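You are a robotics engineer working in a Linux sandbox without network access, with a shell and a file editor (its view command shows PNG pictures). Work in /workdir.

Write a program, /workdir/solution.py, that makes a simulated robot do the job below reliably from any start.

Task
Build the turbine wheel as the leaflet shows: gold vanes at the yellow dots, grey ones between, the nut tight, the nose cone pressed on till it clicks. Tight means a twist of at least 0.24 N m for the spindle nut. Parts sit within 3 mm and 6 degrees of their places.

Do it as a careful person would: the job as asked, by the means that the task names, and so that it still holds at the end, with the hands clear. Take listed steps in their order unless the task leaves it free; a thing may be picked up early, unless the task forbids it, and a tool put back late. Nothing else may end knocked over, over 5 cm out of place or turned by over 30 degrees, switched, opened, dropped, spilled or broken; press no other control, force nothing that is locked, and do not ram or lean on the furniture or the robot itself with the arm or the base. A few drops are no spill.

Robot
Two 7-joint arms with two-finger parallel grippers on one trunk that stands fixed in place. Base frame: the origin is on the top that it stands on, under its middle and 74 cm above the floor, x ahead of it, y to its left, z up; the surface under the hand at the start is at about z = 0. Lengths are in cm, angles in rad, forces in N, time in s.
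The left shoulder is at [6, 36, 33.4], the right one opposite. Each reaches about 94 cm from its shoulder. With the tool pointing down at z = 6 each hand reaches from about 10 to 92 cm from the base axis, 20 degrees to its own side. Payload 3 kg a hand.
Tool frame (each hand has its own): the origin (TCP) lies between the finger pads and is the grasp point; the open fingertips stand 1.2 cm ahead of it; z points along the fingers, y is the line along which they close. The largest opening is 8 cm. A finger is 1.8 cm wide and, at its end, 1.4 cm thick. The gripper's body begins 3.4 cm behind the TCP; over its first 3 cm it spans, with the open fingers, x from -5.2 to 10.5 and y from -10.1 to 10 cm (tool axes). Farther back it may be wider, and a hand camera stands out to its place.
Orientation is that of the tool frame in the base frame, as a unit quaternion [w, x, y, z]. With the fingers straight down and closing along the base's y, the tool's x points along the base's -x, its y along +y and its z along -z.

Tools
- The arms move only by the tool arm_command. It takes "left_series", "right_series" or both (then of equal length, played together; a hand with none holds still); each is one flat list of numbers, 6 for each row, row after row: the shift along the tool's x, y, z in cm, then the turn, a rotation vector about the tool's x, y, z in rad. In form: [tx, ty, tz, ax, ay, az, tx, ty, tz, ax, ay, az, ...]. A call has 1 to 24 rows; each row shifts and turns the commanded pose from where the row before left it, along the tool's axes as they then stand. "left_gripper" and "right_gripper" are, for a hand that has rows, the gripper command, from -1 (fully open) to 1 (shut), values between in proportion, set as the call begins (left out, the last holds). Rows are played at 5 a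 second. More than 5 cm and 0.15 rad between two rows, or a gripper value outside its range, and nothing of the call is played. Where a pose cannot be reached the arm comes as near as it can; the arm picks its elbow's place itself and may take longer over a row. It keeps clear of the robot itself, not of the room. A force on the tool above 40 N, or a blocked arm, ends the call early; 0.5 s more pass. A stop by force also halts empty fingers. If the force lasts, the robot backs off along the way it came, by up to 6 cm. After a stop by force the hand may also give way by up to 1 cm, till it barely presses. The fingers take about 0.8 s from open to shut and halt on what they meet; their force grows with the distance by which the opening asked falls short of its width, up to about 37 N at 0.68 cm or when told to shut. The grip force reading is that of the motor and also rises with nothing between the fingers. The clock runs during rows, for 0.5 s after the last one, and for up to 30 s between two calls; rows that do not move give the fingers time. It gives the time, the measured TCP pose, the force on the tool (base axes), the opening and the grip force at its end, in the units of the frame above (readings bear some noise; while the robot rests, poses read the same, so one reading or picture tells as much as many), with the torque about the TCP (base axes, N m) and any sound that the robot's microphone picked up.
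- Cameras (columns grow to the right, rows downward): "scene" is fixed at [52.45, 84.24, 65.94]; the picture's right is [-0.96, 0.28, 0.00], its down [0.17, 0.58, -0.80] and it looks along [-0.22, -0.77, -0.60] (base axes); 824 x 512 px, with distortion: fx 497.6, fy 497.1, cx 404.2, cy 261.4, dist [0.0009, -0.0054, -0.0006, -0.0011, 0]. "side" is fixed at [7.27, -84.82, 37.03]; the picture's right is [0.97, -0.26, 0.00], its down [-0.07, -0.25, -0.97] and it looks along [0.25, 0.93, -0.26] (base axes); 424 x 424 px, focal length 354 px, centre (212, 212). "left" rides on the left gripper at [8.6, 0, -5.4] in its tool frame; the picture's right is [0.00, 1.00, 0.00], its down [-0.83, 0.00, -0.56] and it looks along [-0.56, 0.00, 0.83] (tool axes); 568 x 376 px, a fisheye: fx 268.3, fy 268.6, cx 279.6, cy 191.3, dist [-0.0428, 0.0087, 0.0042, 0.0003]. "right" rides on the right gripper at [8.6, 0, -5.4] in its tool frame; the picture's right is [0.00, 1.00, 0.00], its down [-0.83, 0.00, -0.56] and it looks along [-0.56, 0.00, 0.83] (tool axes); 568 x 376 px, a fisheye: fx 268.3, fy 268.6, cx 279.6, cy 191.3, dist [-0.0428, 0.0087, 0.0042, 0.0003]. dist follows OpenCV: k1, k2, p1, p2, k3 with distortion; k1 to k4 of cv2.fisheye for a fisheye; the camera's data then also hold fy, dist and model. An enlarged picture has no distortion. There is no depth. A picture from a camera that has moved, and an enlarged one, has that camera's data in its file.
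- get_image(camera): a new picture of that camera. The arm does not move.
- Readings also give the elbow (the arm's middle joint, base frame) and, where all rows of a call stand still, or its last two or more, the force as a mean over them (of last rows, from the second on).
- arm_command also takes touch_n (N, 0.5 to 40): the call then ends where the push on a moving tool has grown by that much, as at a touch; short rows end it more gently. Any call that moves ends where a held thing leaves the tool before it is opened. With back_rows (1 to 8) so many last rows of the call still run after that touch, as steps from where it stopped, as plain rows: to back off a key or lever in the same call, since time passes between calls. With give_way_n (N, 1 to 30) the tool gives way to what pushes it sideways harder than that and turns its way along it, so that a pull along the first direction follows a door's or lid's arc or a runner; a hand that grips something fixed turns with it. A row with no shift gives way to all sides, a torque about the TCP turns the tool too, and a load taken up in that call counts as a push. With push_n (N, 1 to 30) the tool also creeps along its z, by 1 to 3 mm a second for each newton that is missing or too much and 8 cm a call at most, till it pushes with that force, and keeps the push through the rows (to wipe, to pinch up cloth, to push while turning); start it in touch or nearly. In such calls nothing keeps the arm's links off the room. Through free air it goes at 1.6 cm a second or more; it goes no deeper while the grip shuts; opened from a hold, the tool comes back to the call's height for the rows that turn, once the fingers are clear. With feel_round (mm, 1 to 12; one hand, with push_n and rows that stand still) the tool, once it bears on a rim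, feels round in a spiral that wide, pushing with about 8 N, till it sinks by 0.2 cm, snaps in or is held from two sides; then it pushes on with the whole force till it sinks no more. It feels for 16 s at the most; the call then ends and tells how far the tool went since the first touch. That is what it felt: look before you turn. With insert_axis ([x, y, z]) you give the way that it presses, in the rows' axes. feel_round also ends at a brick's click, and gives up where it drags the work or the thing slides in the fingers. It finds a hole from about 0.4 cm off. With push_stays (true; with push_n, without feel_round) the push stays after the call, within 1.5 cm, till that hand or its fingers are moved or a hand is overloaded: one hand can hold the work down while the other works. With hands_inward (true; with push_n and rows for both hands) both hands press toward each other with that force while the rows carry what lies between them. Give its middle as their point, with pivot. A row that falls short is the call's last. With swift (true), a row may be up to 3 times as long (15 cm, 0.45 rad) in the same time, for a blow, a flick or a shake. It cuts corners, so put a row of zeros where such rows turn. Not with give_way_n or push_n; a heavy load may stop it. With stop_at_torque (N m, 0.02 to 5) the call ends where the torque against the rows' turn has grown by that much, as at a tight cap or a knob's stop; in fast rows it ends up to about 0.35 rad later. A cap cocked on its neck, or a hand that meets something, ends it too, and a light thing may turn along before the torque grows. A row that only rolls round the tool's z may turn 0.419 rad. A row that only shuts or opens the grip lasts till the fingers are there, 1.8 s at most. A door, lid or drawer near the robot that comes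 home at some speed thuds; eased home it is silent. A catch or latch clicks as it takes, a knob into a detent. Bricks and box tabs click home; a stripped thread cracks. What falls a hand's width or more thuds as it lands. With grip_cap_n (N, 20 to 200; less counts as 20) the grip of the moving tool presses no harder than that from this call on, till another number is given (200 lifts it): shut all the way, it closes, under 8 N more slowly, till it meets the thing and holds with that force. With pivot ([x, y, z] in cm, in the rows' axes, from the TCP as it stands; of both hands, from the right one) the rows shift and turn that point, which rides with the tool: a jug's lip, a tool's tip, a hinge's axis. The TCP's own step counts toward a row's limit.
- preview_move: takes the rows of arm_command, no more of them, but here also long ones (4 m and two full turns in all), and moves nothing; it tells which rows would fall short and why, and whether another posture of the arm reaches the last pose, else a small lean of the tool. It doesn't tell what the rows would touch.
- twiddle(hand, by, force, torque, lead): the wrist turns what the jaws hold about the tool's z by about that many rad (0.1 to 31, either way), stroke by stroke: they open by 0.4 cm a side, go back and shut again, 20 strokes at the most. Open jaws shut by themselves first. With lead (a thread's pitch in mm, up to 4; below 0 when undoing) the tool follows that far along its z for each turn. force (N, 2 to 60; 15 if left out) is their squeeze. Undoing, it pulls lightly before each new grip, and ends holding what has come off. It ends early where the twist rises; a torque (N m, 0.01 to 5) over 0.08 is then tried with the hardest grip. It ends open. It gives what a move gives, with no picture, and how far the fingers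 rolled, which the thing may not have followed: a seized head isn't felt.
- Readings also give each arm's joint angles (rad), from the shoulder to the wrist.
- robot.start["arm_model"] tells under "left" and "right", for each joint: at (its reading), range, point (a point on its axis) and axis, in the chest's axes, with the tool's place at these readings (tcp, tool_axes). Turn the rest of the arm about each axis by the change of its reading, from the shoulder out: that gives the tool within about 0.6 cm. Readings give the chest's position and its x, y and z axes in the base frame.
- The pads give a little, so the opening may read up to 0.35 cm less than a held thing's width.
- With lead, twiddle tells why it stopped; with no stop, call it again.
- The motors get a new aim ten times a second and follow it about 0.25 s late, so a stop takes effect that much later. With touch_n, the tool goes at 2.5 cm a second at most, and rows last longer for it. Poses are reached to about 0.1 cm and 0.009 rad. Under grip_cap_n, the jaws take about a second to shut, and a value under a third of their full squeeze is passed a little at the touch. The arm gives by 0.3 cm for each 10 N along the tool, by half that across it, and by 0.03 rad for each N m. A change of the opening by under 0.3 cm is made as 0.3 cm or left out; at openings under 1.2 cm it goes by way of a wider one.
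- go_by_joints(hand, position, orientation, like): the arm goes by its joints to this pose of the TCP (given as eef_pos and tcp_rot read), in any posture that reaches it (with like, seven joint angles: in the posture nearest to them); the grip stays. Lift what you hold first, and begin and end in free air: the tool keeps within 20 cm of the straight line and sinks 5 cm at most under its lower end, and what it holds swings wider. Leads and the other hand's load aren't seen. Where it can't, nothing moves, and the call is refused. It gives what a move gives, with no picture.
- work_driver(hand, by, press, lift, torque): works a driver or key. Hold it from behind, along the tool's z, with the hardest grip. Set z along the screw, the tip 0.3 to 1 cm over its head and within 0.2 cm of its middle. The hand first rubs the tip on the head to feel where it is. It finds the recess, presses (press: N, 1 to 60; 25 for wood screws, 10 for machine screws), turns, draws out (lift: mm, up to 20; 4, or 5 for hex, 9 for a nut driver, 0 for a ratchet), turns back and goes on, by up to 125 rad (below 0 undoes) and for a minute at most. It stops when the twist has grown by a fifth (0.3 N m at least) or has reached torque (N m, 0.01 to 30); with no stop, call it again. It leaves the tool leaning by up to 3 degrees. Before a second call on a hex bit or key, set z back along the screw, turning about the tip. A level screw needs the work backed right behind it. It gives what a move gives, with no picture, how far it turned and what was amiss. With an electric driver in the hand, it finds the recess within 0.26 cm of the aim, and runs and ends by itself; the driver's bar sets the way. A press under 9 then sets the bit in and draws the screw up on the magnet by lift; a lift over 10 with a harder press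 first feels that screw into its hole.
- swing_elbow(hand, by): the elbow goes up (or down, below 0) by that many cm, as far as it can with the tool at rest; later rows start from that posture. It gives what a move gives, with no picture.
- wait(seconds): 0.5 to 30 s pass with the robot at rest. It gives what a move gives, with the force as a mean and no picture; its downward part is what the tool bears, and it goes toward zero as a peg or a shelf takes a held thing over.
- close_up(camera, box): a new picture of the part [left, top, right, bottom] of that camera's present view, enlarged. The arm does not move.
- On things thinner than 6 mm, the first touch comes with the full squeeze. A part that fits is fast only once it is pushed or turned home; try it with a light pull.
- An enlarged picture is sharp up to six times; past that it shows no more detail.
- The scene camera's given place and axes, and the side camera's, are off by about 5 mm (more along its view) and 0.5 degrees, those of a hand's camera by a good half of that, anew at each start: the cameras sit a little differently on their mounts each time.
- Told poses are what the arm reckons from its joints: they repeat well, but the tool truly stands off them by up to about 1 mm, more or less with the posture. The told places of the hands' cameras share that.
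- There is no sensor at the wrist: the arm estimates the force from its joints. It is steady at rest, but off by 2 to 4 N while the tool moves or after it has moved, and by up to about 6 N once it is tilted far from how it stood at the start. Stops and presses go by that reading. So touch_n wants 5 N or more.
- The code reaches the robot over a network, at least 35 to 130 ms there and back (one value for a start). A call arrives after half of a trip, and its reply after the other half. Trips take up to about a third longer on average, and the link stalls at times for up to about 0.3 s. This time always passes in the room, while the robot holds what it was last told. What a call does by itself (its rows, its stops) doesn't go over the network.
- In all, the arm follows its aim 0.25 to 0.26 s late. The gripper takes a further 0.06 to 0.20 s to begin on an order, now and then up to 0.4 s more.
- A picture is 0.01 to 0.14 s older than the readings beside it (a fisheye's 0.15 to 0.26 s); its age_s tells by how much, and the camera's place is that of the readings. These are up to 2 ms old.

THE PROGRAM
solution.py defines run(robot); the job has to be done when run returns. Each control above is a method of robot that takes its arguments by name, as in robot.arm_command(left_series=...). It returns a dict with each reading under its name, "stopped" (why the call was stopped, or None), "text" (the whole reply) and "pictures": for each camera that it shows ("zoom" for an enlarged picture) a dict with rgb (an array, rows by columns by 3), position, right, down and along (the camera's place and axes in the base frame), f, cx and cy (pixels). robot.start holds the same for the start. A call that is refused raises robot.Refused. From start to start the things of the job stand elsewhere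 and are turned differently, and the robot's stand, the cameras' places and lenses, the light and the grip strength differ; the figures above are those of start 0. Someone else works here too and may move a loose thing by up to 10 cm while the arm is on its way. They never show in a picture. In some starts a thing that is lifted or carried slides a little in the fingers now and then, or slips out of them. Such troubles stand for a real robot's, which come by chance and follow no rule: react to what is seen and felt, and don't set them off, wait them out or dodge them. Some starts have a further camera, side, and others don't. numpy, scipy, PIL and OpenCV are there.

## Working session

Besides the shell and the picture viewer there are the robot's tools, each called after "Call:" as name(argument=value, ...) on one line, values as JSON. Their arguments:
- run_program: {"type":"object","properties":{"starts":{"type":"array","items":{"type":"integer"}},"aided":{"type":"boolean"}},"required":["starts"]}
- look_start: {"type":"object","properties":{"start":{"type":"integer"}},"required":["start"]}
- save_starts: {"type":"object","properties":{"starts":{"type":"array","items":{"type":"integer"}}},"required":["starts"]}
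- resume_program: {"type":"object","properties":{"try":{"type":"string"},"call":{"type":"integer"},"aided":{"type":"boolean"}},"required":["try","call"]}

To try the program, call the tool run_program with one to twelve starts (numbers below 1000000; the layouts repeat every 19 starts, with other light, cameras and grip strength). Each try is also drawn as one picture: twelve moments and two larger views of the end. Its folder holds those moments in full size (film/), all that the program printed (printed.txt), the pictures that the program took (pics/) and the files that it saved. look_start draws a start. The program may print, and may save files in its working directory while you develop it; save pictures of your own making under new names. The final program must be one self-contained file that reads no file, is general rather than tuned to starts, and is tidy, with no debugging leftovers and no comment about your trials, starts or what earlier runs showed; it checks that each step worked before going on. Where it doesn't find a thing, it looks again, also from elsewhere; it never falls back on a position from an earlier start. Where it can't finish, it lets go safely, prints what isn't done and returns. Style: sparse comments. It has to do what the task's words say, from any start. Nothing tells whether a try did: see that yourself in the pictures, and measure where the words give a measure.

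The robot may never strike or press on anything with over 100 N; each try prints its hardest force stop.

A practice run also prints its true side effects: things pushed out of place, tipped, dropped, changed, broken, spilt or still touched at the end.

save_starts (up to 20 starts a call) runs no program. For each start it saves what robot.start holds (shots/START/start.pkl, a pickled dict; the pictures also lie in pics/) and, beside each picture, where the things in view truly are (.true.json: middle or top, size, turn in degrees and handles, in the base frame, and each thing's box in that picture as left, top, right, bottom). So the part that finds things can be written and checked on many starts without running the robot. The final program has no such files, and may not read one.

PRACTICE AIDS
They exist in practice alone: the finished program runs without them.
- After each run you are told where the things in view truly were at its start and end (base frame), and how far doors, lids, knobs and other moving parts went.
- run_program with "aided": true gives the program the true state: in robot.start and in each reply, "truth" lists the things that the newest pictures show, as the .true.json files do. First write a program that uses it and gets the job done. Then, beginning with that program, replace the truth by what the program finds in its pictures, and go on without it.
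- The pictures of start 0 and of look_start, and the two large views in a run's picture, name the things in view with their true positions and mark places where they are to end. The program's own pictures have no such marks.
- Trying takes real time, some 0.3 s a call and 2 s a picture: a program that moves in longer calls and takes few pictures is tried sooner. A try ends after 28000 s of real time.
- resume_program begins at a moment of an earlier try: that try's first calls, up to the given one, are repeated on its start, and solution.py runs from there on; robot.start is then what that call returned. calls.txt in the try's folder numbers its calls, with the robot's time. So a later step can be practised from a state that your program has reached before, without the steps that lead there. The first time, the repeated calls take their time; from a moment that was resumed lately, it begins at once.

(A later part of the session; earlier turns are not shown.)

Call:
run_program(starts=[89,90,91,92,93,94,95,96,97,98,99,100], aided=false)

```text
start 89: the program ran to its end; ended at 1438 s after 885 calls; force stops 0; side effects: none; picture: runs/052_start89/film.png
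truly, at the start (base frame, cm): brass sleeve middle [39.7, 12.7, 0.8], turned -29.0 degrees; turbine disc middle [52.7, 37.5, 2.1], turned 115.0 degrees; gold turbine vane middle [10.9, 17.9, 1.1], turned 115.0 degrees; grey turbine vane middle [24.9, 15.9, 1.1], turned 112.0 degrees; gold turbine vane middle [25.0, 27.5, 1.1], turned 76.0 degrees; grey turbine vane middle [36.6, 23.3, 1.1], turned 80.0 degrees; gold turbine vane middle [31.9, 31.5, 1.1], turned 111.0 degrees; grey turbine vane middle [19.8, 34.6, 1.1], turned 92.0 degrees; gold turbine vane middle [15.0, -3.9, 1.1], turned -179.0 degrees; grey turbine vane middle [22.3, -11.0, 1.1], turned -55.0 degrees; gold turbine vane middle [39.3, -7.7, 1.1], turned -127.0 degrees; grey turbine vane middle [24.8, -24.7, 1.1], turned -87.0 degrees; gold turbine vane middle [14.4, -15.8, 1.1], turned 179.0 degrees; grey turbine vane middle [30.9, -19.3, 1.1], turned -112.0 degrees; cover plate middle [44.7, -32.6, 1.0], turned -98.0 degrees; thick washer middle [21.7, 2.4, 0.5], turned 38.0 degrees
truly, at the end (base frame, cm): brass sleeve middle [32.5, 4.9, 4.8], turned -29.0 degrees; turbine disc middle [32.5, 5.0, 7.6], turned 90.0 degrees; gold turbine vane middle [26.5, 1.6, 6.9], turned -150.0 degrees; grey turbine vane middle [25.7, 5.0, 6.9], turned 180.0 degrees; gold turbine vane middle [38.4, 1.5, 6.9], turned -30.0 degrees; grey turbine vane middle [35.9, 10.8, 6.9], turned 60.0 degrees; gold turbine vane middle [32.5, 11.8, 6.9], turned 90.0 degrees; grey turbine vane middle [29.1, 10.9, 6.9], turned 120.0 degrees; gold turbine vane middle [38.4, 8.3, 6.9], turned 30.0 degrees; grey turbine vane middle [39.3, 4.9, 6.9], turned 0.0 degrees; gold turbine vane middle [32.4, -1.8, 6.9], turned -90.0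 degrees; grey turbine vane middle [29.0, -0.9, 6.9], turned -120.0 degrees; gold turbine vane middle [26.6, 8.4, 6.9], turned 150.0 degrees; grey turbine vane middle [35.8, -1.0, 6.9], turned -60.0 degrees; cover plate middle [32.4, 5.0, 9.0], turned -39.0 degrees; thick washer middle [32.5, 5.0, 10.4], turned 6.0 degrees
Trying again: stopped (right hand): the held thing left the tool; the commanded pose is now the measured one.
Trying again: the gold vane slipped out of the fingers.
Trying again: the gold vane needs another grip.
Trying again: the gold vane needs another grip.
Trying again: the grey vane was missed by the fingers.
Trying again: the grey vane slipped out of the fingers.
The turbine wheel is built.

start 90: the program ran to its end; ended at 1152 s after 747 calls; force stops 0; side effects: none; picture: runs/052_start90/film.png
truly, at the start (base frame, cm): brass sleeve middle [14.9, 13.6, 0.8], turned -95.0 degrees; turbine disc middle [49.1, 8.8, 2.1], turned 168.0 degrees; gold turbine vane middle [19.0, -2.8, 1.1], turned -167.0 degrees; grey turbine vane middle [28.2, -3.6, 1.1], turned 75.0 degrees; gold turbine vane middle [31.8, 16.6, 1.1], turned 96.0 degrees; grey turbine vane middle [29.5, 5.2, 1.1], turned 106.0 degrees; gold turbine vane middle [35.7, 8.3, 1.1], turned -86.0 degrees; grey turbine vane middle [19.2, 6.9, 1.1], turned 4.0 degrees; gold turbine vane middle [26.3, -14.5, 1.1], turned -101.0 degrees; grey turbine vane middle [19.2, -18.6, 1.1], turned -62.0 degrees; gold turbine vane middle [36.4, -25.7, 1.1], turned 130.0 degrees; grey turbine vane middle [20.2, -30.7, 1.1], turned -96.0 degrees; gold turbine vane middle [24.7, -40.7, 1.1], turned -118.0 degrees; grey turbine vane middle [29.8, -28.4, 1.1], turned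 -107.0 degrees; cover plate middle [48.6, -23.5, 1.0], turned 147.0 degrees; thick washer middle [14.4, -46.1, 0.5], turned 33.0 degrees
truly, at the end (base frame, cm): turbine disc middle [37.5, -10.0, 7.6], turned 149.0 degrees; gold turbine vane middle [31.5, -13.4, 6.9], turned -151.0 degrees; grey turbine vane middle [41.0, -4.1, 6.9], turned 59.0 degrees; gold turbine vane middle [37.6, -3.2, 6.9], turned 89.0 degrees; grey turbine vane middle [30.7, -9.9, 6.9], turned 179.0 degrees; gold turbine vane middle [31.7, -6.5, 6.9], turned 149.0 degrees; grey turbine vane middle [40.9, -15.9, 6.9], turned -61.0 degrees; gold turbine vane middle [43.4, -13.5, 6.9], turned -31.0 degrees; grey turbine vane middle [44.4, -10.1, 6.9], turned -1.0 degrees; gold turbine vane middle [43.5, -6.6, 6.9], turned 30.0 degrees; grey turbine vane middle [34.1, -15.9, 6.9], turned -121.0 degrees; gold turbine vane middle [37.5, -16.8, 6.9], turned -90.0 degrees; grey turbine vane middle [34.2, -4.1, 6.9], turned 119.0 degrees; cover plate middle [37.6, -10.0, 9.0], turned 146.0 degrees; thick washer middle [37.5, -10.0, 10.4], turned -179.0 degrees; spindle nut middle [37.5, -10.0, 11.6], turned -15.0 degrees
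Trying again: the gold vane was missed by the fingers.
The turbine wheel is built.

start 91: the program ran to its end; ended at 1470 s after 931 calls; force stops 0; side effects: none; picture: runs/052_start91/film.png
truly, at the start (base frame, cm): brass sleeve middle [8.5, 59.3, 0.8], turned -27.0 degrees; turbine disc middle [43.7, 51.1, 2.1], turned 6.0 degrees; gold turbine vane middle [19.3, 34.7, 1.1], turned 104.0 degrees; grey turbine vane middle [26.8, 38.8, 1.1], turned 101.0 degrees; gold turbine vane middle [27.6, 49.5, 1.1], turned 86.0 degrees; grey turbine vane middle [34.7, 36.7, 1.1], turned 106.0 degrees; gold turbine vane middle [33.0, 48.4, 1.1], turned 114.0 degrees; grey turbine vane middle [11.5, 46.0, 1.1], turned 100.0 degrees; gold turbine vane middle [18.5, 16.6, 1.1], turned -81.0 degrees; grey turbine vane middle [10.1, 14.2, 1.1], turned -60.0 degrees; gold turbine vane middle [26.7, 6.9, 1.1], turned -58.0 degrees; grey turbine vane middle [15.5, 4.2, 1.1], turned -90.0 degrees; gold turbine vane middle [7.5, 5.2, 1.1], turned -76.0 degrees; grey turbine vane middle [25.0, -3.2, 1.1], turned -117.0 degrees; cover plate middle [43.0, 5.3, 1.0], turned 154.0 degrees; thick washer middle [39.6, -13.6, 0.5], turned -160.0 degrees
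truly, at the end (base frame, cm): brass sleeve middle [32.5, 25.0, 4.8], turned -96.0 degrees; turbine disc middle [32.5, 25.0, 7.6], turned 29.0 degrees; gold turbine vane middle [38.5, 28.3, 6.9], turned 29.0 degrees; grey turbine vane middle [29.0, 19.2, 6.9], turned -121.0 degrees; gold turbine vane middle [26.6, 28.5, 6.9], turned 149.0 degrees; grey turbine vane middle [35.8, 19.0, 6.9], turned -61.0 degrees; gold turbine vane middle [26.5, 21.7, 6.9], turned -151.0 degrees; grey turbine vane middle [29.2, 31.0, 6.9], turned 119.0 degrees; gold turbine vane middle [32.4, 18.2, 6.9], turned -91.0 degrees; grey turbine vane middle [36.0, 30.8, 6.9], turned 59.0 degrees; gold turbine vane middle [38.3, 21.5, 6.9], turned -31.0 degrees; grey turbine vane middle [25.6, 25.1, 6.9], turned 179.0 degrees; gold turbine vane middle [32.6, 31.8, 6.9], turned 89.0 degrees; grey turbine vane middle [39.3, 24.9, 6.9], turned -1.0 degrees; cover plate middle [32.5, 24.9, 9.0], turned 178.0 degrees; thick washer middle [32.5, 25.0, 10.4], turned -158.0 degrees
Trying again: stopped (left hand): the held thing left the tool; the commanded pose is now the measured one.
Trying again: the sleeve slipped out of the fingers.
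Trying again: the grey vane slipped out of the fingers.
The turbine wheel is built.

start 92: the program ran to its end; ended at 1390 s after 889 calls; force stops 0; side effects: none; picture: runs/052_start92/film.png
truly, at the start (base frame, cm): brass sleeve middle [7.4, 14.4, 0.8], turned -102.0 degrees; turbine disc middle [49.1, -6.9, 2.1], turned -12.0 degrees; gold turbine vane middle [26.3, 3.9, 1.1], turned 105.0 degrees; grey turbine vane middle [31.7, 2.4, 1.1], turned 92.0 degrees; gold turbine vane middle [42.8, 20.2, 1.1], turned 66.0 degrees; grey turbine vane middle [38.0, 1.8, 1.1], turned -42.0 degrees; gold turbine vane middle [48.9, 7.0, 1.1], turned 84.0 degrees; grey turbine vane middle [13.3, 5.4, 1.1], turned 117.0 degrees; gold turbine vane middle [44.2, -26.8, 1.1], turned -174.0 degrees; grey turbine vane middle [24.2, -24.4, 1.1], turned -59.0 degrees; gold turbine vane middle [50.2, -20.3, 1.1], turned -82.0 degrees; grey turbine vane middle [31.0, -36.0, 1.1], turned -95.0 degrees; gold turbine vane middle [21.2, -33.8, 1.1], turned -108.0 degrees; grey turbine vane middle [33.0, -26.1, 1.1], turned -110.0 degrees; cover plate middle [20.0, -8.4, 1.0], turned 18.0 degrees; thick washer middle [47.1, -37.6, 0.5], turned -134.0 degrees
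truly, at the end (base frame, cm): turbine disc middle [37.5, -10.0, 7.6], turned -32.0 degrees; gold turbine vane middle [37.7, -3.2, 6.9], turned 88.0 degrees; grey turbine vane middle [41.1, -4.2, 6.9], turned 59.0 degrees; gold turbine vane middle [43.5, -6.7, 6.9], turned 29.0 degrees; grey turbine vane middle [44.3, -10.2, 6.9], turned -2.0 degrees; gold turbine vane middle [43.3, -13.6, 6.9], turned -31.0 degrees; grey turbine vane middle [33.9, -15.9, 6.9], turned -121.0 degrees; gold turbine vane middle [31.7, -6.4, 6.9], turned 148.0 degrees; grey turbine vane middle [34.2, -4.0, 6.9], turned 119.0 degrees; gold turbine vane middle [31.5, -13.2, 6.9], turned -152.0 degrees; grey turbine vane middle [40.8, -16.1, 6.9], turned -62.0 degrees; gold turbine vane middle [37.3, -16.9, 6.9], turned -92.0 degrees; grey turbine vane middle [30.7, -9.8, 6.9], turned 179.0 degrees; cover plate middle [37.6, -10.0, 9.0], turned 45.0 degrees; thick washer middle [37.6, -10.0, 10.4], turned -114.0 degrees; spindle nut middle [37.5, -10.0, 11.6], turned 106.0 degrees
Trying again: the gold vane slipped out of the fingers.
Trying again: the gold vane was missed by the fingers.
Trying again: stopped (right hand): the held thing left the tool; the commanded pose is now the measured one.
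Trying again: the sleeve slipped out of the fingers.
Trying again: the gold vane slipped out of the fingers.
Trying again: stopped (left hand): the held thing left the tool; the commanded pose is now the measured one.
Trying again: the grey vane slipped out of the fingers.
Trying again: the grey vane is not where it was.
Trying again: stopped (right hand): the held thing left the tool; the commanded pose is now the measured one.
Trying again: the nose cone slipped out of the fingers.
The turbine wheel is built.

start 93: the program ran to its end; ended at 1091 s after 725 calls; force stops 0; side effects: none; picture: runs/052_start93/film.png
truly, at the start (base frame, cm): brass sleeve middle [11.1, 24.4, 0.8], turned 64.0 degrees; turbine disc middle [48.5, 22.9, 2.1], turned 65.0 degrees; gold turbine vane middle [23.7, 11.2, 1.1], turned 148.0 degrees; grey turbine vane middle [32.3, 16.0, 1.1], turned 83.0 degrees; gold turbine vane middle [31.4, 25.2, 1.1], turned -172.0 degrees; grey turbine vane middle [44.1, 10.2, 1.1], turned 116.0 degrees; gold turbine vane middle [37.4, 25.5, 1.1], turned 88.0 degrees; grey turbine vane middle [18.4, 24.2, 1.1], turned 95.0 degrees; gold turbine vane middle [20.3, -13.8, 1.1], turned -95.0 degrees; grey turbine vane middle [28.5, -7.6, 1.1], turned -52.0 degrees; gold turbine vane middle [33.7, -16.7, 1.1], turned -55.0 degrees; grey turbine vane middle [30.3, -25.8, 1.1], turned -62.0 degrees; gold turbine vane middle [16.0, -23.7, 1.1], turned -125.0 degrees; grey turbine vane middle [39.5, -28.0, 1.1], turned -116.0 degrees; cover plate middle [48.8, -11.0, 1.0], turned -22.0 degrees; thick washer middle [12.4, -15.2, 0.5], turned 51.0 degrees
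truly, at the end (base frame, cm): brass sleeve middle [37.5, 0.0, 4.8], turned 56.0 degrees; turbine disc middle [37.5, 0.0, 7.6], turned -31.0 degrees; gold turbine vane middle [43.3, -3.5, 6.9], turned -31.0 degrees; grey turbine vane middle [30.7, 0.1, 6.9], turned 179.0 degrees; gold turbine vane middle [31.6, 3.5, 6.9], turned 149.0 degrees; grey turbine vane middle [41.0, 5.9, 6.9], turned 59.0 degrees; gold turbine vane middle [43.4, 3.3, 6.9], turned 29.0 degrees; grey turbine vane middle [34.2, 6.0, 6.9], turned 119.0 degrees; gold turbine vane middle [31.5, -3.3, 6.9], turned -151.0 degrees; grey turbine vane middle [44.3, -0.1, 6.9], turned -1.0 degrees; gold turbine vane middle [37.6, 6.8, 6.9], turned 90.0 degrees; grey turbine vane middle [40.8, -6.0, 6.9], turned -61.0 degrees; gold turbine vane middle [37.4, -6.8, 6.9], turned -91.0 degrees; grey turbine vane middle [34.0, -5.8, 6.9], turned -121.0 degrees; cover plate middle [37.6, 0.0, 9.0], turned 7.0 degrees; thick washer middle [37.5, 0.1, 10.4], turned 79.0 degrees
Trying again: the gold vane slipped out of the fingers.
Trying again: the gold vane was missed by the fingers.
Trying again: the grey vane slipped out of the fingers.
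The turbine wheel is built.

start 94: the program ran to its end; ended at 1265 s after 800 calls; force stops 0; side effects: none; picture: runs/052_start94/film.png
truly, at the start (base frame, cm): brass sleeve middle [16.8, 7.2, 0.8], turned 163.0 degrees; turbine disc middle [53.2, 30.2, 2.1], turned 32.0 degrees; gold turbine vane middle [26.8, 6.6, 1.1], turned 54.0 degrees; grey turbine vane middle [31.0, 14.7, 1.1], turned -51.0 degrees; gold turbine vane middle [18.3, 21.1, 1.1], turned 75.0 degrees; grey turbine vane middle [45.2, 8.6, 1.1], turned 97.0 degrees; gold turbine vane middle [49.1, 16.1, 1.1], turned 67.0 degrees; grey turbine vane middle [38.0, 15.8, 1.1], turned 68.0 degrees; gold turbine vane middle [25.8, -6.8, 1.1], turned -79.0 degrees; grey turbine vane middle [29.3, -14.6, 1.1], turned -93.0 degrees; gold turbine vane middle [49.3, -7.9, 1.1], turned -107.0 degrees; grey turbine vane middle [17.6, -22.1, 1.1], turned -109.0 degrees; gold turbine vane middle [31.6, -22.2, 1.1], turned -67.0 degrees; grey turbine vane middle [45.3, -16.3, 1.1], turned -105.0 degrees; cover plate middle [57.1, -30.9, 1.0], turned 12.0 degrees; thick washer middle [26.3, -37.6, 0.5], turned 22.0 degrees
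truly, at the end (base frame, cm): brass sleeve middle [37.5, 0.0, 4.8], turned 132.0 degrees; turbine disc middle [37.5, 0.0, 7.6], turned -90.0 degrees; gold turbine vane middle [37.6, 6.8, 6.9], turned 90.0 degrees; grey turbine vane middle [34.2, 5.9, 6.9], turned 119.0 degrees; gold turbine vane middle [31.6, -3.4, 6.9], turned -150.0 degrees; grey turbine vane middle [30.7, 0.1, 6.9], turned 180.0 degrees; gold turbine vane middle [43.5, 3.4, 6.9], turned 30.0 degrees; grey turbine vane middle [41.0, 5.9, 6.9], turned 59.0 degrees; gold turbine vane middle [31.6, 3.5, 6.9], turned 150.0 degrees; grey turbine vane middle [44.3, 0.0, 6.9], turned 0.0 degrees; gold turbine vane middle [37.5, -6.8, 6.9], turned -90.0 degrees; grey turbine vane middle [34.1, -5.9, 6.9], turned -120.0 degrees; gold turbine vane middle [43.4, -3.4, 6.9], turned -30.0 degrees; grey turbine vane middle [40.9, -5.9, 6.9], turned -60.0 degrees; cover plate middle [37.5, -0.1, 9.0], turned 70.0 degrees; thick washer middle [37.5, 0.0, 10.4], turned 51.0 degrees
Trying again: the gold vane was missed by the fingers.
Trying again: stopped (left hand): the held thing left the tool; the commanded pose is now the measured one.
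Trying again: the grey vane slipped out of the fingers.
Trying again: the grey vane needs another grip.
The turbine wheel is built.

start 95: the program ran to its end; ended at 1130 s after 692 calls; force stops 0; side effects: none; picture: runs/052_start95/film.png
truly, at the start (base frame, cm): brass sleeve middle [45.7, 44.4, 0.8], turned -49.0 degrees; turbine disc middle [47.7, 18.6, 2.1], turned 90.0 degrees; gold turbine vane middle [23.7, 4.4, 1.1], turned 67.0 degrees; grey turbine vane middle [24.1, 18.2, 1.1], turned 117.0 degrees; gold turbine vane middle [30.2, 15.6, 1.1], turned 81.0 degrees; grey turbine vane middle [36.1, 14.3, 1.1], turned 101.0 degrees; gold turbine vane middle [35.0, 28.6, 1.1], turned 54.0 degrees; grey turbine vane middle [11.5, 15.5, 1.1], turned 126.0 degrees; gold turbine vane middle [18.1, -10.5, 1.1], turned -117.0 degrees; grey turbine vane middle [25.9, -5.8, 1.1], turned -109.0 degrees; gold turbine vane middle [47.4, -5.1, 1.1], turned -127.0 degrees; grey turbine vane middle [33.4, -13.5, 1.1], turned -56.0 degrees; gold turbine vane middle [30.4, -24.6, 1.1], turned -128.0 degrees; grey turbine vane middle [37.2, -29.1, 1.1], turned -86.0 degrees; cover plate middle [47.4, -20.4, 1.0], turned -8.0 degrees; thick washer middle [13.0, -18.9, 0.5], turned -145.0 degrees
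truly, at the end (base frame, cm): brass sleeve middle [37.5, 0.0, 4.8], turned -110.0 degrees; turbine disc middle [37.5, 0.0, 7.6], turned 91.0 degrees; gold turbine vane middle [43.5, -3.4, 6.9], turned -29.0 degrees; grey turbine vane middle [34.2, -6.0, 6.9], turned -119.0 degrees; gold turbine vane middle [31.6, 3.3, 6.9], turned 151.0 degrees; grey turbine vane middle [40.9, 5.9, 6.9], turned 61.0 degrees; gold turbine vane middle [43.4, 3.5, 6.9], turned 31.0 degrees; grey turbine vane middle [34.0, 5.9, 6.9], turned 121.0 degrees; gold turbine vane middle [37.4, 6.8, 6.9], turned 91.0 degrees; grey turbine vane middle [30.7, -0.1, 6.9], turned -179.0 degrees; gold turbine vane middle [37.6, -6.8, 6.9], turned -89.0 degrees; grey turbine vane middle [44.3, 0.1, 6.9], turned 1.0 degrees; gold turbine vane middle [31.6, -3.5, 6.9], turned -149.0 degrees; grey turbine vane middle [41.0, -5.9, 6.9], turned -59.0 degrees; cover plate middle [37.6, 0.0, 9.0], turned 19.0 degrees; thick washer middle [37.4, 0.0, 10.4], turned 9.0 degrees
The turbine wheel is built.

start 96: the program ran to its end; ended at 924 s after 620 calls; force stops 0; side effects: none; picture: runs/052_start96/film.png
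truly, at the start (base frame, cm): brass sleeve middle [22.4, 7.9, 0.8], turned -9.0 degrees; turbine disc middle [48.9, 16.4, 2.1], turned -81.0 degrees; gold turbine vane middle [19.3, 15.8, 1.1], turned 61.0 degrees; grey turbine vane middle [28.6, 10.3, 1.1], turned 121.0 degrees; gold turbine vane middle [31.1, 27.0, 1.1], turned 98.0 degrees; grey turbine vane middle [37.6, 14.5, 1.1], turned -31.0 degrees; gold turbine vane middle [37.1, 26.6, 1.1], turned -82.0 degrees; grey turbine vane middle [20.3, 28.1, 1.1], turned 124.0 degrees; gold turbine vane middle [31.8, -12.7, 1.1], turned -104.0 degrees; grey turbine vane middle [21.3, -3.5, 1.1], turned -119.0 degrees; gold turbine vane middle [37.2, -12.6, 1.1], turned -77.0 degrees; grey turbine vane middle [22.4, -13.2, 1.1], turned -84.0 degrees; gold turbine vane middle [14.4, -13.7, 1.1], turned -94.0 degrees; grey turbine vane middle [39.4, -21.5, 1.1], turned -97.0 degrees; cover plate middle [49.2, -16.5, 1.0], turned 10.0 degrees; thick washer middle [17.8, -21.4, 0.5], turned -20.0 degrees
truly, at the end (base frame, cm): brass sleeve middle [37.5, 0.0, 4.8], turned -38.0 degrees; turbine disc middle [37.5, 0.0, 7.6], turned -89.0 degrees; gold turbine vane middle [31.6, 3.3, 6.9], turned 151.0 degrees; grey turbine vane middle [34.1, 5.9, 6.9], turned 120.0 degrees; gold turbine vane middle [43.4, 3.4, 6.9], turned 30.0 degrees; grey turbine vane middle [44.3, 0.0, 6.9], turned 1.0 degrees; gold turbine vane middle [43.5, -3.4, 6.9], turned -29.0 degrees; grey turbine vane middle [34.2, -6.0, 6.9], turned -119.0 degrees; gold turbine vane middle [37.5, 6.8, 6.9], turned 91.0 degrees; grey turbine vane middle [30.7, -0.1, 6.9], turned -179.0 degrees; gold turbine vane middle [37.6, -6.8, 6.9], turned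 -89.0 degrees; grey turbine vane middle [41.0, -5.9, 6.9], turned -60.0 degrees; gold turbine vane middle [31.6, -3.5, 6.9], turned -149.0 degrees; grey turbine vane middle [40.9, 5.9, 6.9], turned 60.0 degrees; cover plate middle [37.5, -0.1, 9.0], turned 10.0 degrees; thick washer middle [37.4, 0.0, 10.4], turned 40.0 degrees
Trying again: the nose cone caught on the way in.
The turbine wheel is built.

start 97: the program ran to its end; ended at 1079 s after 701 calls; force stops 0; side effects: none; picture: runs/052_start97/film.png
truly, at the start (base frame, cm): brass sleeve middle [29.3, 34.9, 0.8], turned 125.0 degrees; turbine disc middle [48.8, 30.5, 2.1], turned 6.0 degrees; gold turbine vane middle [21.5, 4.1, 1.1], turned 111.0 degrees; grey turbine vane middle [31.1, 9.7, 1.1], turned 79.0 degrees; gold turbine vane middle [19.8, 12.4, 1.1], turned 114.0 degrees; grey turbine vane middle [39.9, 6.3, 1.1], turned 86.0 degrees; gold turbine vane middle [46.9, 12.5, 1.1], turned 75.0 degrees; grey turbine vane middle [19.7, 19.4, 1.1], turned 26.0 degrees; gold turbine vane middle [32.2, -23.2, 1.1], turned -72.0 degrees; grey turbine vane middle [13.3, -11.3, 1.1], turned -73.0 degrees; gold turbine vane middle [28.8, -13.9, 1.1], turned -77.0 degrees; grey turbine vane middle [39.5, -22.9, 1.1], turned -68.0 degrees; gold turbine vane middle [25.9, -31.2, 1.1], turned 7.0 degrees; grey turbine vane middle [38.2, -31.6, 1.1], turned -79.0 degrees; cover plate middle [49.3, -15.5, 1.0], turned 96.0 degrees; thick washer middle [22.8, -14.4, 0.5], turned -99.0 degrees
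truly, at the end (base frame, cm): brass sleeve middle [37.5, -5.0, 4.8], turned 72.0 degrees; turbine disc middle [37.5, -5.0, 7.6], turned -30.0 degrees; gold turbine vane middle [37.5, -11.8, 6.9], turned -90.0 degrees; grey turbine vane middle [41.0, 0.9, 6.9], turned 59.0 degrees; gold turbine vane middle [43.4, -8.4, 6.9], turned -30.0 degrees; grey turbine vane middle [44.3, -5.0, 6.9], turned 0.0 degrees; gold turbine vane middle [43.4, -1.6, 6.9], turned 30.0 degrees; grey turbine vane middle [34.1, -10.9, 6.9], turned -120.0 degrees; gold turbine vane middle [31.6, -8.4, 6.9], turned -150.0 degrees; grey turbine vane middle [30.7, -5.0, 6.9], turned 180.0 degrees; gold turbine vane middle [31.6, -1.5, 6.9], turned 149.0 degrees; grey turbine vane middle [40.9, -10.9, 6.9], turned -60.0 degrees; gold turbine vane middle [37.5, 1.8, 6.9], turned 89.0 degrees; grey turbine vane middle [34.1, 0.9, 6.9], turned 120.0 degrees; cover plate middle [37.5, -5.1, 9.0], turned 125.0 degrees; thick washer middle [37.5, -5.0, 10.4], turned -71.0 degrees
Trying again: the sleeve slipped out of the fingers.
Trying again: stopped (left hand): the held thing left the tool; the commanded pose is now the measured one.
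Trying again: the grey vane slipped out of the fingers.
Trying again: the grey vane slipped out of the fingers.
Trying again: the grey vane slipped out of the fingers.
The turbine wheel is built.

start 98: the program ran to its end; ended at 1083 s after 697 calls; force stops 0; side effects: none; picture: runs/052_start98/film.png
truly, at the start (base frame, cm): brass sleeve middle [55.8, 30.4, 0.8], turned 151.0 degrees; turbine disc middle [48.8, 18.0, 2.1], turned -106.0 degrees; gold turbine vane middle [21.9, 5.0, 1.1], turned 54.0 degrees; grey turbine vane middle [29.5, 8.7, 1.1], turned 85.0 degrees; gold turbine vane middle [31.8, 25.9, 1.1], turned 80.0 degrees; grey turbine vane middle [35.5, 13.8, 1.1], turned -72.0 degrees; gold turbine vane middle [38.0, 27.5, 1.1], turned 92.0 degrees; grey turbine vane middle [25.8, 21.3, 1.1], turned 106.0 degrees; gold turbine vane middle [31.6, -14.0, 1.1], turned -75.0 degrees; grey turbine vane middle [16.3, -11.9, 1.1], turned -109.0 degrees; gold turbine vane middle [37.1, -13.6, 1.1], turned -83.0 degrees; grey turbine vane middle [32.2, -23.2, 1.1], turned -85.0 degrees; gold turbine vane middle [22.8, -21.3, 1.1], turned 85.0 degrees; grey turbine vane middle [38.3, -22.6, 1.1], turned -100.0 degrees; cover plate middle [49.9, -11.2, 1.0], turned -9.0 degrees; thick washer middle [26.4, -33.7, 0.5], turned 42.0 degrees
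truly, at the end (base frame, cm): brass sleeve middle [37.5, 0.0, 4.8], turned 121.0 degrees; turbine disc middle [37.5, 0.0, 7.6], turned -91.0 degrees; gold turbine vane middle [43.3, -3.5, 6.9], turned -31.0 degrees; grey turbine vane middle [44.3, -0.2, 6.9], turned -1.0 degrees; gold turbine vane middle [43.5, 3.3, 6.9], turned 29.0 degrees; grey turbine vane middle [40.8, -6.0, 6.9], turned -61.0 degrees; gold turbine vane middle [37.3, -6.8, 6.9], turned -91.0 degrees; grey turbine vane middle [41.0, 5.8, 6.9], turned 59.0 degrees; gold turbine vane middle [31.6, 3.6, 6.9], turned 149.0 degrees; grey turbine vane middle [33.9, -5.8, 6.9], turned -121.0 degrees; gold turbine vane middle [37.7, 6.8, 6.9], turned 89.0 degrees; grey turbine vane middle [30.7, 0.2, 6.9], turned 179.0 degrees; gold turbine vane middle [31.4, -3.3, 6.9], turned -151.0 degrees; grey turbine vane middle [34.2, 6.0, 6.9], turned 119.0 degrees; cover plate middle [37.5, -0.1, 9.0], turned -11.0 degrees; thick washer middle [37.5, 0.0, 10.4], turned 71.0 degrees
Trying again: the gold vane was missed by the fingers.
The turbine wheel is built.

start 99: the program ran to its end; ended at 1257 s after 796 calls; force stops 0; side effects: none; picture: runs/052_start99/film.png
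truly, at the start (base frame, cm): brass sleeve middle [23.8, 55.5, 0.8], turned 79.0 degrees; turbine disc middle [49.6, 39.5, 2.1], turned 0.0 degrees; gold turbine vane middle [28.6, 18.7, 1.1], turned 111.0 degrees; grey turbine vane middle [18.8, 20.2, 1.1], turned -160.0 degrees; gold turbine vane middle [30.6, 35.9, 1.1], turned 108.0 degrees; grey turbine vane middle [47.0, 27.2, 1.1], turned 104.0 degrees; gold turbine vane middle [39.3, 25.6, 1.1], turned -66.0 degrees; grey turbine vane middle [38.7, 41.2, 1.1], turned 122.0 degrees; gold turbine vane middle [23.9, 2.0, 1.1], turned -76.0 degrees; grey turbine vane middle [19.1, -5.5, 1.1], turned -82.0 degrees; gold turbine vane middle [34.5, -6.8, 1.1], turned -15.0 degrees; grey turbine vane middle [31.9, -14.3, 1.1], turned -89.0 degrees; gold turbine vane middle [12.5, -9.8, 1.1], turned -115.0 degrees; grey turbine vane middle [23.8, -16.5, 1.1], turned -92.0 degrees; cover plate middle [49.1, 5.3, 1.0], turned -167.0 degrees; thick washer middle [46.2, -14.1, 0.5], turned -11.0 degrees
truly, at the end (base frame, cm): brass sleeve middle [37.5, 10.0, 4.8], turned -160.0 degrees; turbine disc middle [37.5, 10.0, 7.6], turned -91.0 degrees; gold turbine vane middle [31.5, 6.6, 6.9], turned -150.0 degrees; grey turbine vane middle [40.8, 4.0, 6.9], turned -61.0 degrees; gold turbine vane middle [37.5, 16.8, 6.9], turned 89.0 degrees; grey turbine vane middle [40.9, 15.9, 6.9], turned 59.0 degrees; gold turbine vane middle [43.3, 6.5, 6.9], turned -31.0 degrees; grey turbine vane middle [34.1, 16.0, 6.9], turned 120.0 degrees; gold turbine vane middle [43.4, 13.4, 6.9], turned 29.0 degrees; grey turbine vane middle [44.3, 10.0, 6.9], turned 0.0 degrees; gold turbine vane middle [37.4, 3.2, 6.9], turned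 -91.0 degrees; grey turbine vane middle [34.0, 4.2, 6.9], turned -121.0 degrees; gold turbine vane middle [31.6, 13.5, 6.9], turned 149.0 degrees; grey turbine vane middle [30.7, 10.1, 6.9], turned 179.0 degrees; cover plate middle [37.5, 10.0, 9.0], turned -138.0 degrees; thick washer middle [37.5, 10.1, 10.4], turned -12.0 degrees
Trying again: the gold vane was missed by the fingers.
Trying again: stopped (left hand): the held thing left the tool; the commanded pose is now the measured one.
Trying again: the grey vane slipped out of the fingers.
The turbine wheel is built.

start 100: the program ran to its end; ended at 1041 s after 646 calls; force stops 0; side effects: none; picture: runs/052_start100/film.png
truly, at the start (base frame, cm): brass sleeve middle [13.0, 21.9, 0.8], turned 103.0 degrees; turbine disc middle [48.1, 43.7, 2.1], turned 15.0 degrees; gold turbine vane middle [21.4, 24.1, 1.1], turned 113.0 degrees; grey turbine vane middle [19.2, 10.5, 1.1], turned -149.0 degrees; gold turbine vane middle [43.8, 28.9, 1.1], turned -90.0 degrees; grey turbine vane middle [50.4, 23.9, 1.1], turned 75.0 degrees; gold turbine vane middle [31.2, 24.0, 1.1], turned 105.0 degrees; grey turbine vane middle [37.2, 41.3, 1.1], turned 93.0 degrees; gold turbine vane middle [19.2, 2.7, 1.1], turned -120.0 degrees; grey turbine vane middle [27.6, -5.2, 1.1], turned -98.0 degrees; gold turbine vane middle [36.3, -6.0, 1.1], turned -116.0 degrees; grey turbine vane middle [18.6, -10.6, 1.1], turned 2.0 degrees; gold turbine vane middle [25.0, -20.7, 1.1], turned -76.0 degrees; grey turbine vane middle [34.6, -15.1, 1.1], turned -71.0 degrees; cover plate middle [48.6, -3.3, 1.0], turned -153.0 degrees; thick washer middle [52.1, -16.1, 0.5], turned 43.0 degrees
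truly, at the end (base frame, cm): brass sleeve middle [37.5, 10.0, 4.8], turned 71.0 degrees; turbine disc middle [37.5, 10.0, 7.6], turned -31.0 degrees; gold turbine vane middle [43.5, 13.3, 6.9], turned 29.0 degrees; grey turbine vane middle [30.7, 10.2, 6.9], turned 179.0 degrees; gold turbine vane middle [31.5, 6.7, 6.9], turned -151.0 degrees; grey turbine vane middle [44.4, 9.9, 6.9], turned -1.0 degrees; gold turbine vane middle [31.7, 13.6, 6.9], turned 149.0 degrees; grey turbine vane middle [34.2, 16.0, 6.9], turned 119.0 degrees; gold turbine vane middle [37.7, 16.8, 6.9], turned 89.0 degrees; grey turbine vane middle [34.0, 4.2, 6.9], turned -121.0 degrees; gold turbine vane middle [37.3, 3.2, 6.9], turned -91.0 degrees; grey turbine vane middle [41.1, 15.9, 6.9], turned 59.0 degrees; gold turbine vane middle [43.3, 6.5, 6.9], turned -31.0 degrees; grey turbine vane middle [40.8, 4.0, 6.9], turned -61.0 degrees; cover plate middle [37.5, 10.0, 9.0], turned -125.0 degrees; thick washer middle [37.5, 10.0, 10.4], turned 71.0 degrees
The turbine wheel is built.
```

```bash
cd /workdir; ls runs/052_start96 runs/052_start96/film; ls runs/052_start96/pics | tail -5; tail -5 runs/052_start96/calls.txt; python3 -c "
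import cv2;print(cv2.imread('runs/052_start96/film.png').shape)"
```

```text
runs/052_start96:
calls.txt
film
film.png
pics
printed.txt
solution.py

runs/052_start96/film:
00_0s.png
01_36s.png
02_75s.png
03_99s.png
04_142s.png
05_201s.png
06_284s.png
07_393s.png
08_543s.png
09_638s.png
10_815s.png
11_924s.png
638_zoom.png
648_zoom.json
648_zoom.png
672_zoom.json
672_zoom.png
616 918.0 s arm_command
617 919.1 s wait
618 919.2 s close_up
619 921.7 s go_by_joints
620 923.8 s go_by_joints
(1000, 1280, 3)
```

View /workdir/runs/052_start96/film.png

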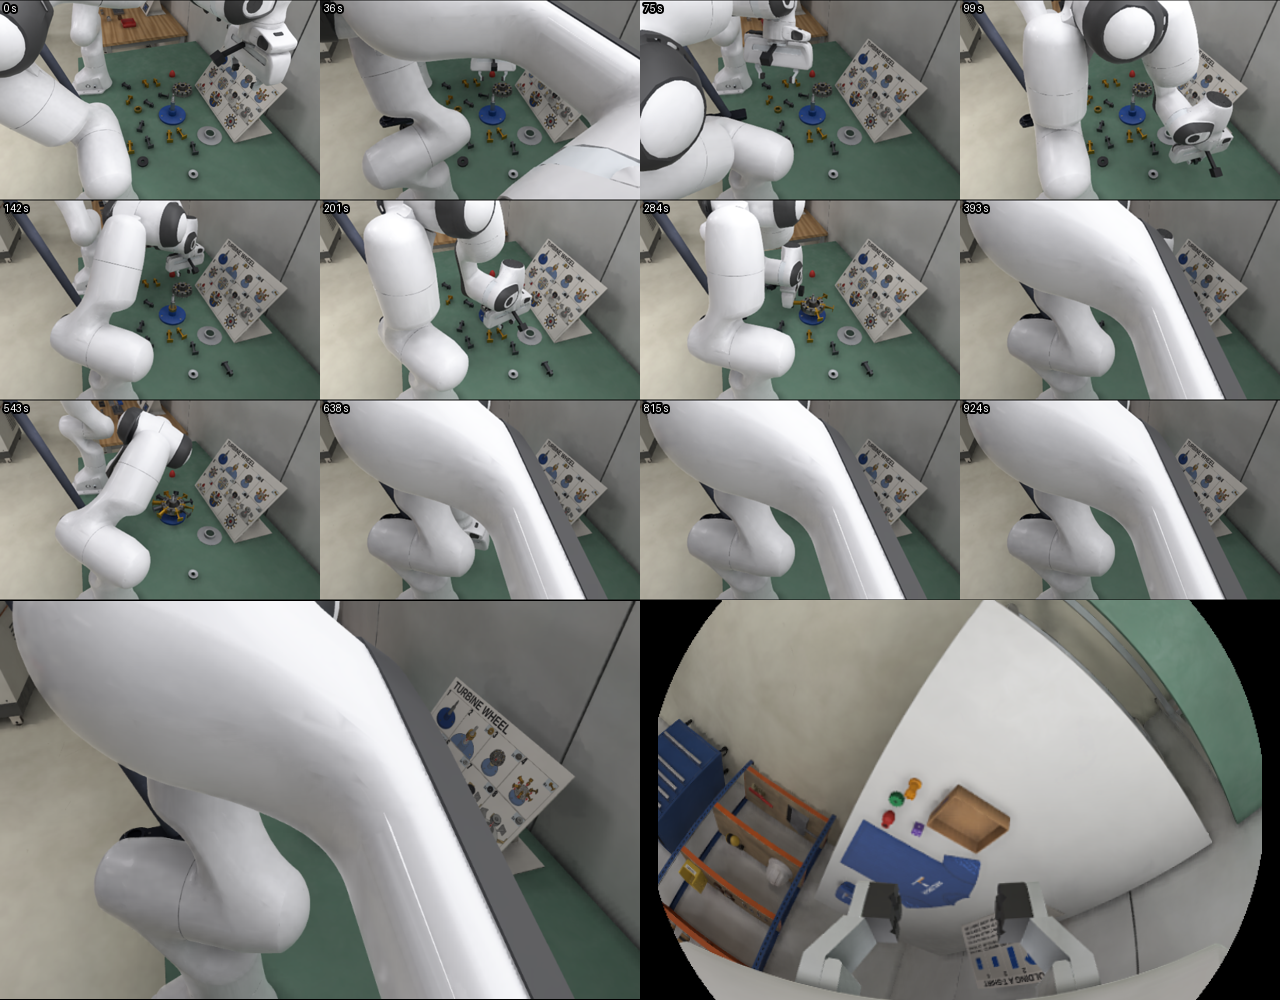

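```bash
cd /workdir; cat > dev/ends.py <<'E'
import glob,sys,cv2,numpy as np,re
ims=[]
for d in sorted(glob.glob(f'/workdir/runs/{sys.argv[1]}_*'),key=lambda d:int(d.split('start')[1])):
    f=sorted(glob.glob(d+'/pics/*_zoom.png'),key=lambda f:int(f.split('/')[-1].split('_')[0]))[-1]
    im=cv2.resize(cv2.imread(f),(340,340),interpolation=cv2.INTER_AREA); cv2.putText(im,d.split('start')[1],(5,25),0,0.8,(0,255,255),2); ims.append(im)
ims+=[ims[0]*0]*(-len(ims)%4)
cv2.imwrite('/tmp/m.png',np.vstack([np.hstack(ims[i:i+4]) for i in range(0,len(ims),4)]))
E
python3 dev/ends.py 052; ls runs/052_start96/pics/*.png | wc -l; grep -c close_up runs/052_start96/calls.txt; tail -60 runs/052_start96/calls.txt | awk '{printf "%s:%s:%s ",$1,$2,substr($4,1,5)}'
```

```text
76
72
561:856.9:arm_c 562:857.9:arm_c 563:859.1:arm_c 564:860.5:arm_c 565:862.7:arm_c 566:864.1:arm_c 567:865.4:arm_c 568:866.6:arm_c 569:867.6:wait 570:867.7:close 571:869.2:arm_c 572:871.1:go_by 573:872.1:wait 574:872.2:close 575:872.4:previ 576:873.1:arm_c 577:873.2:previ 578:874.1:arm_c 579:874.2:previ 580:876.8:arm_c 581:878.4:arm_c 582:880.2:arm_c 583:882.6:go_by 584:883.6:wait 585:883.7:close 586:883.9:previ 587:885.4:arm_c 588:885.4:previ 589:888.8:arm_c 590:888.9:previ 591:890.0:arm_c 592:891.2:arm_c 593:892.7:go_by 594:893.8:wait 595:893.8:close 596:894.0:previ 597:894.8:arm_c 598:894.8:previ 599:898.1:arm_c 600:898.2:previ 601:899.3:arm_c 602:901.2:arm_c 603:902.4:arm_c 604:903.1:arm_c 605:904.3:arm_c 606:907.5:arm_c 607:908.4:arm_c 608:909.4:arm_c 609:910.3:arm_c 610:911.3:arm_c 611:912.2:arm_c 612:913.2:arm_c 613:914.2:arm_c 614:915.1:arm_c 615:916.5:arm_c 616:918.0:arm_c 617:919.1:wait 618:919.2:close 619:921.7:go_by 620:923.8:go_by 
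```

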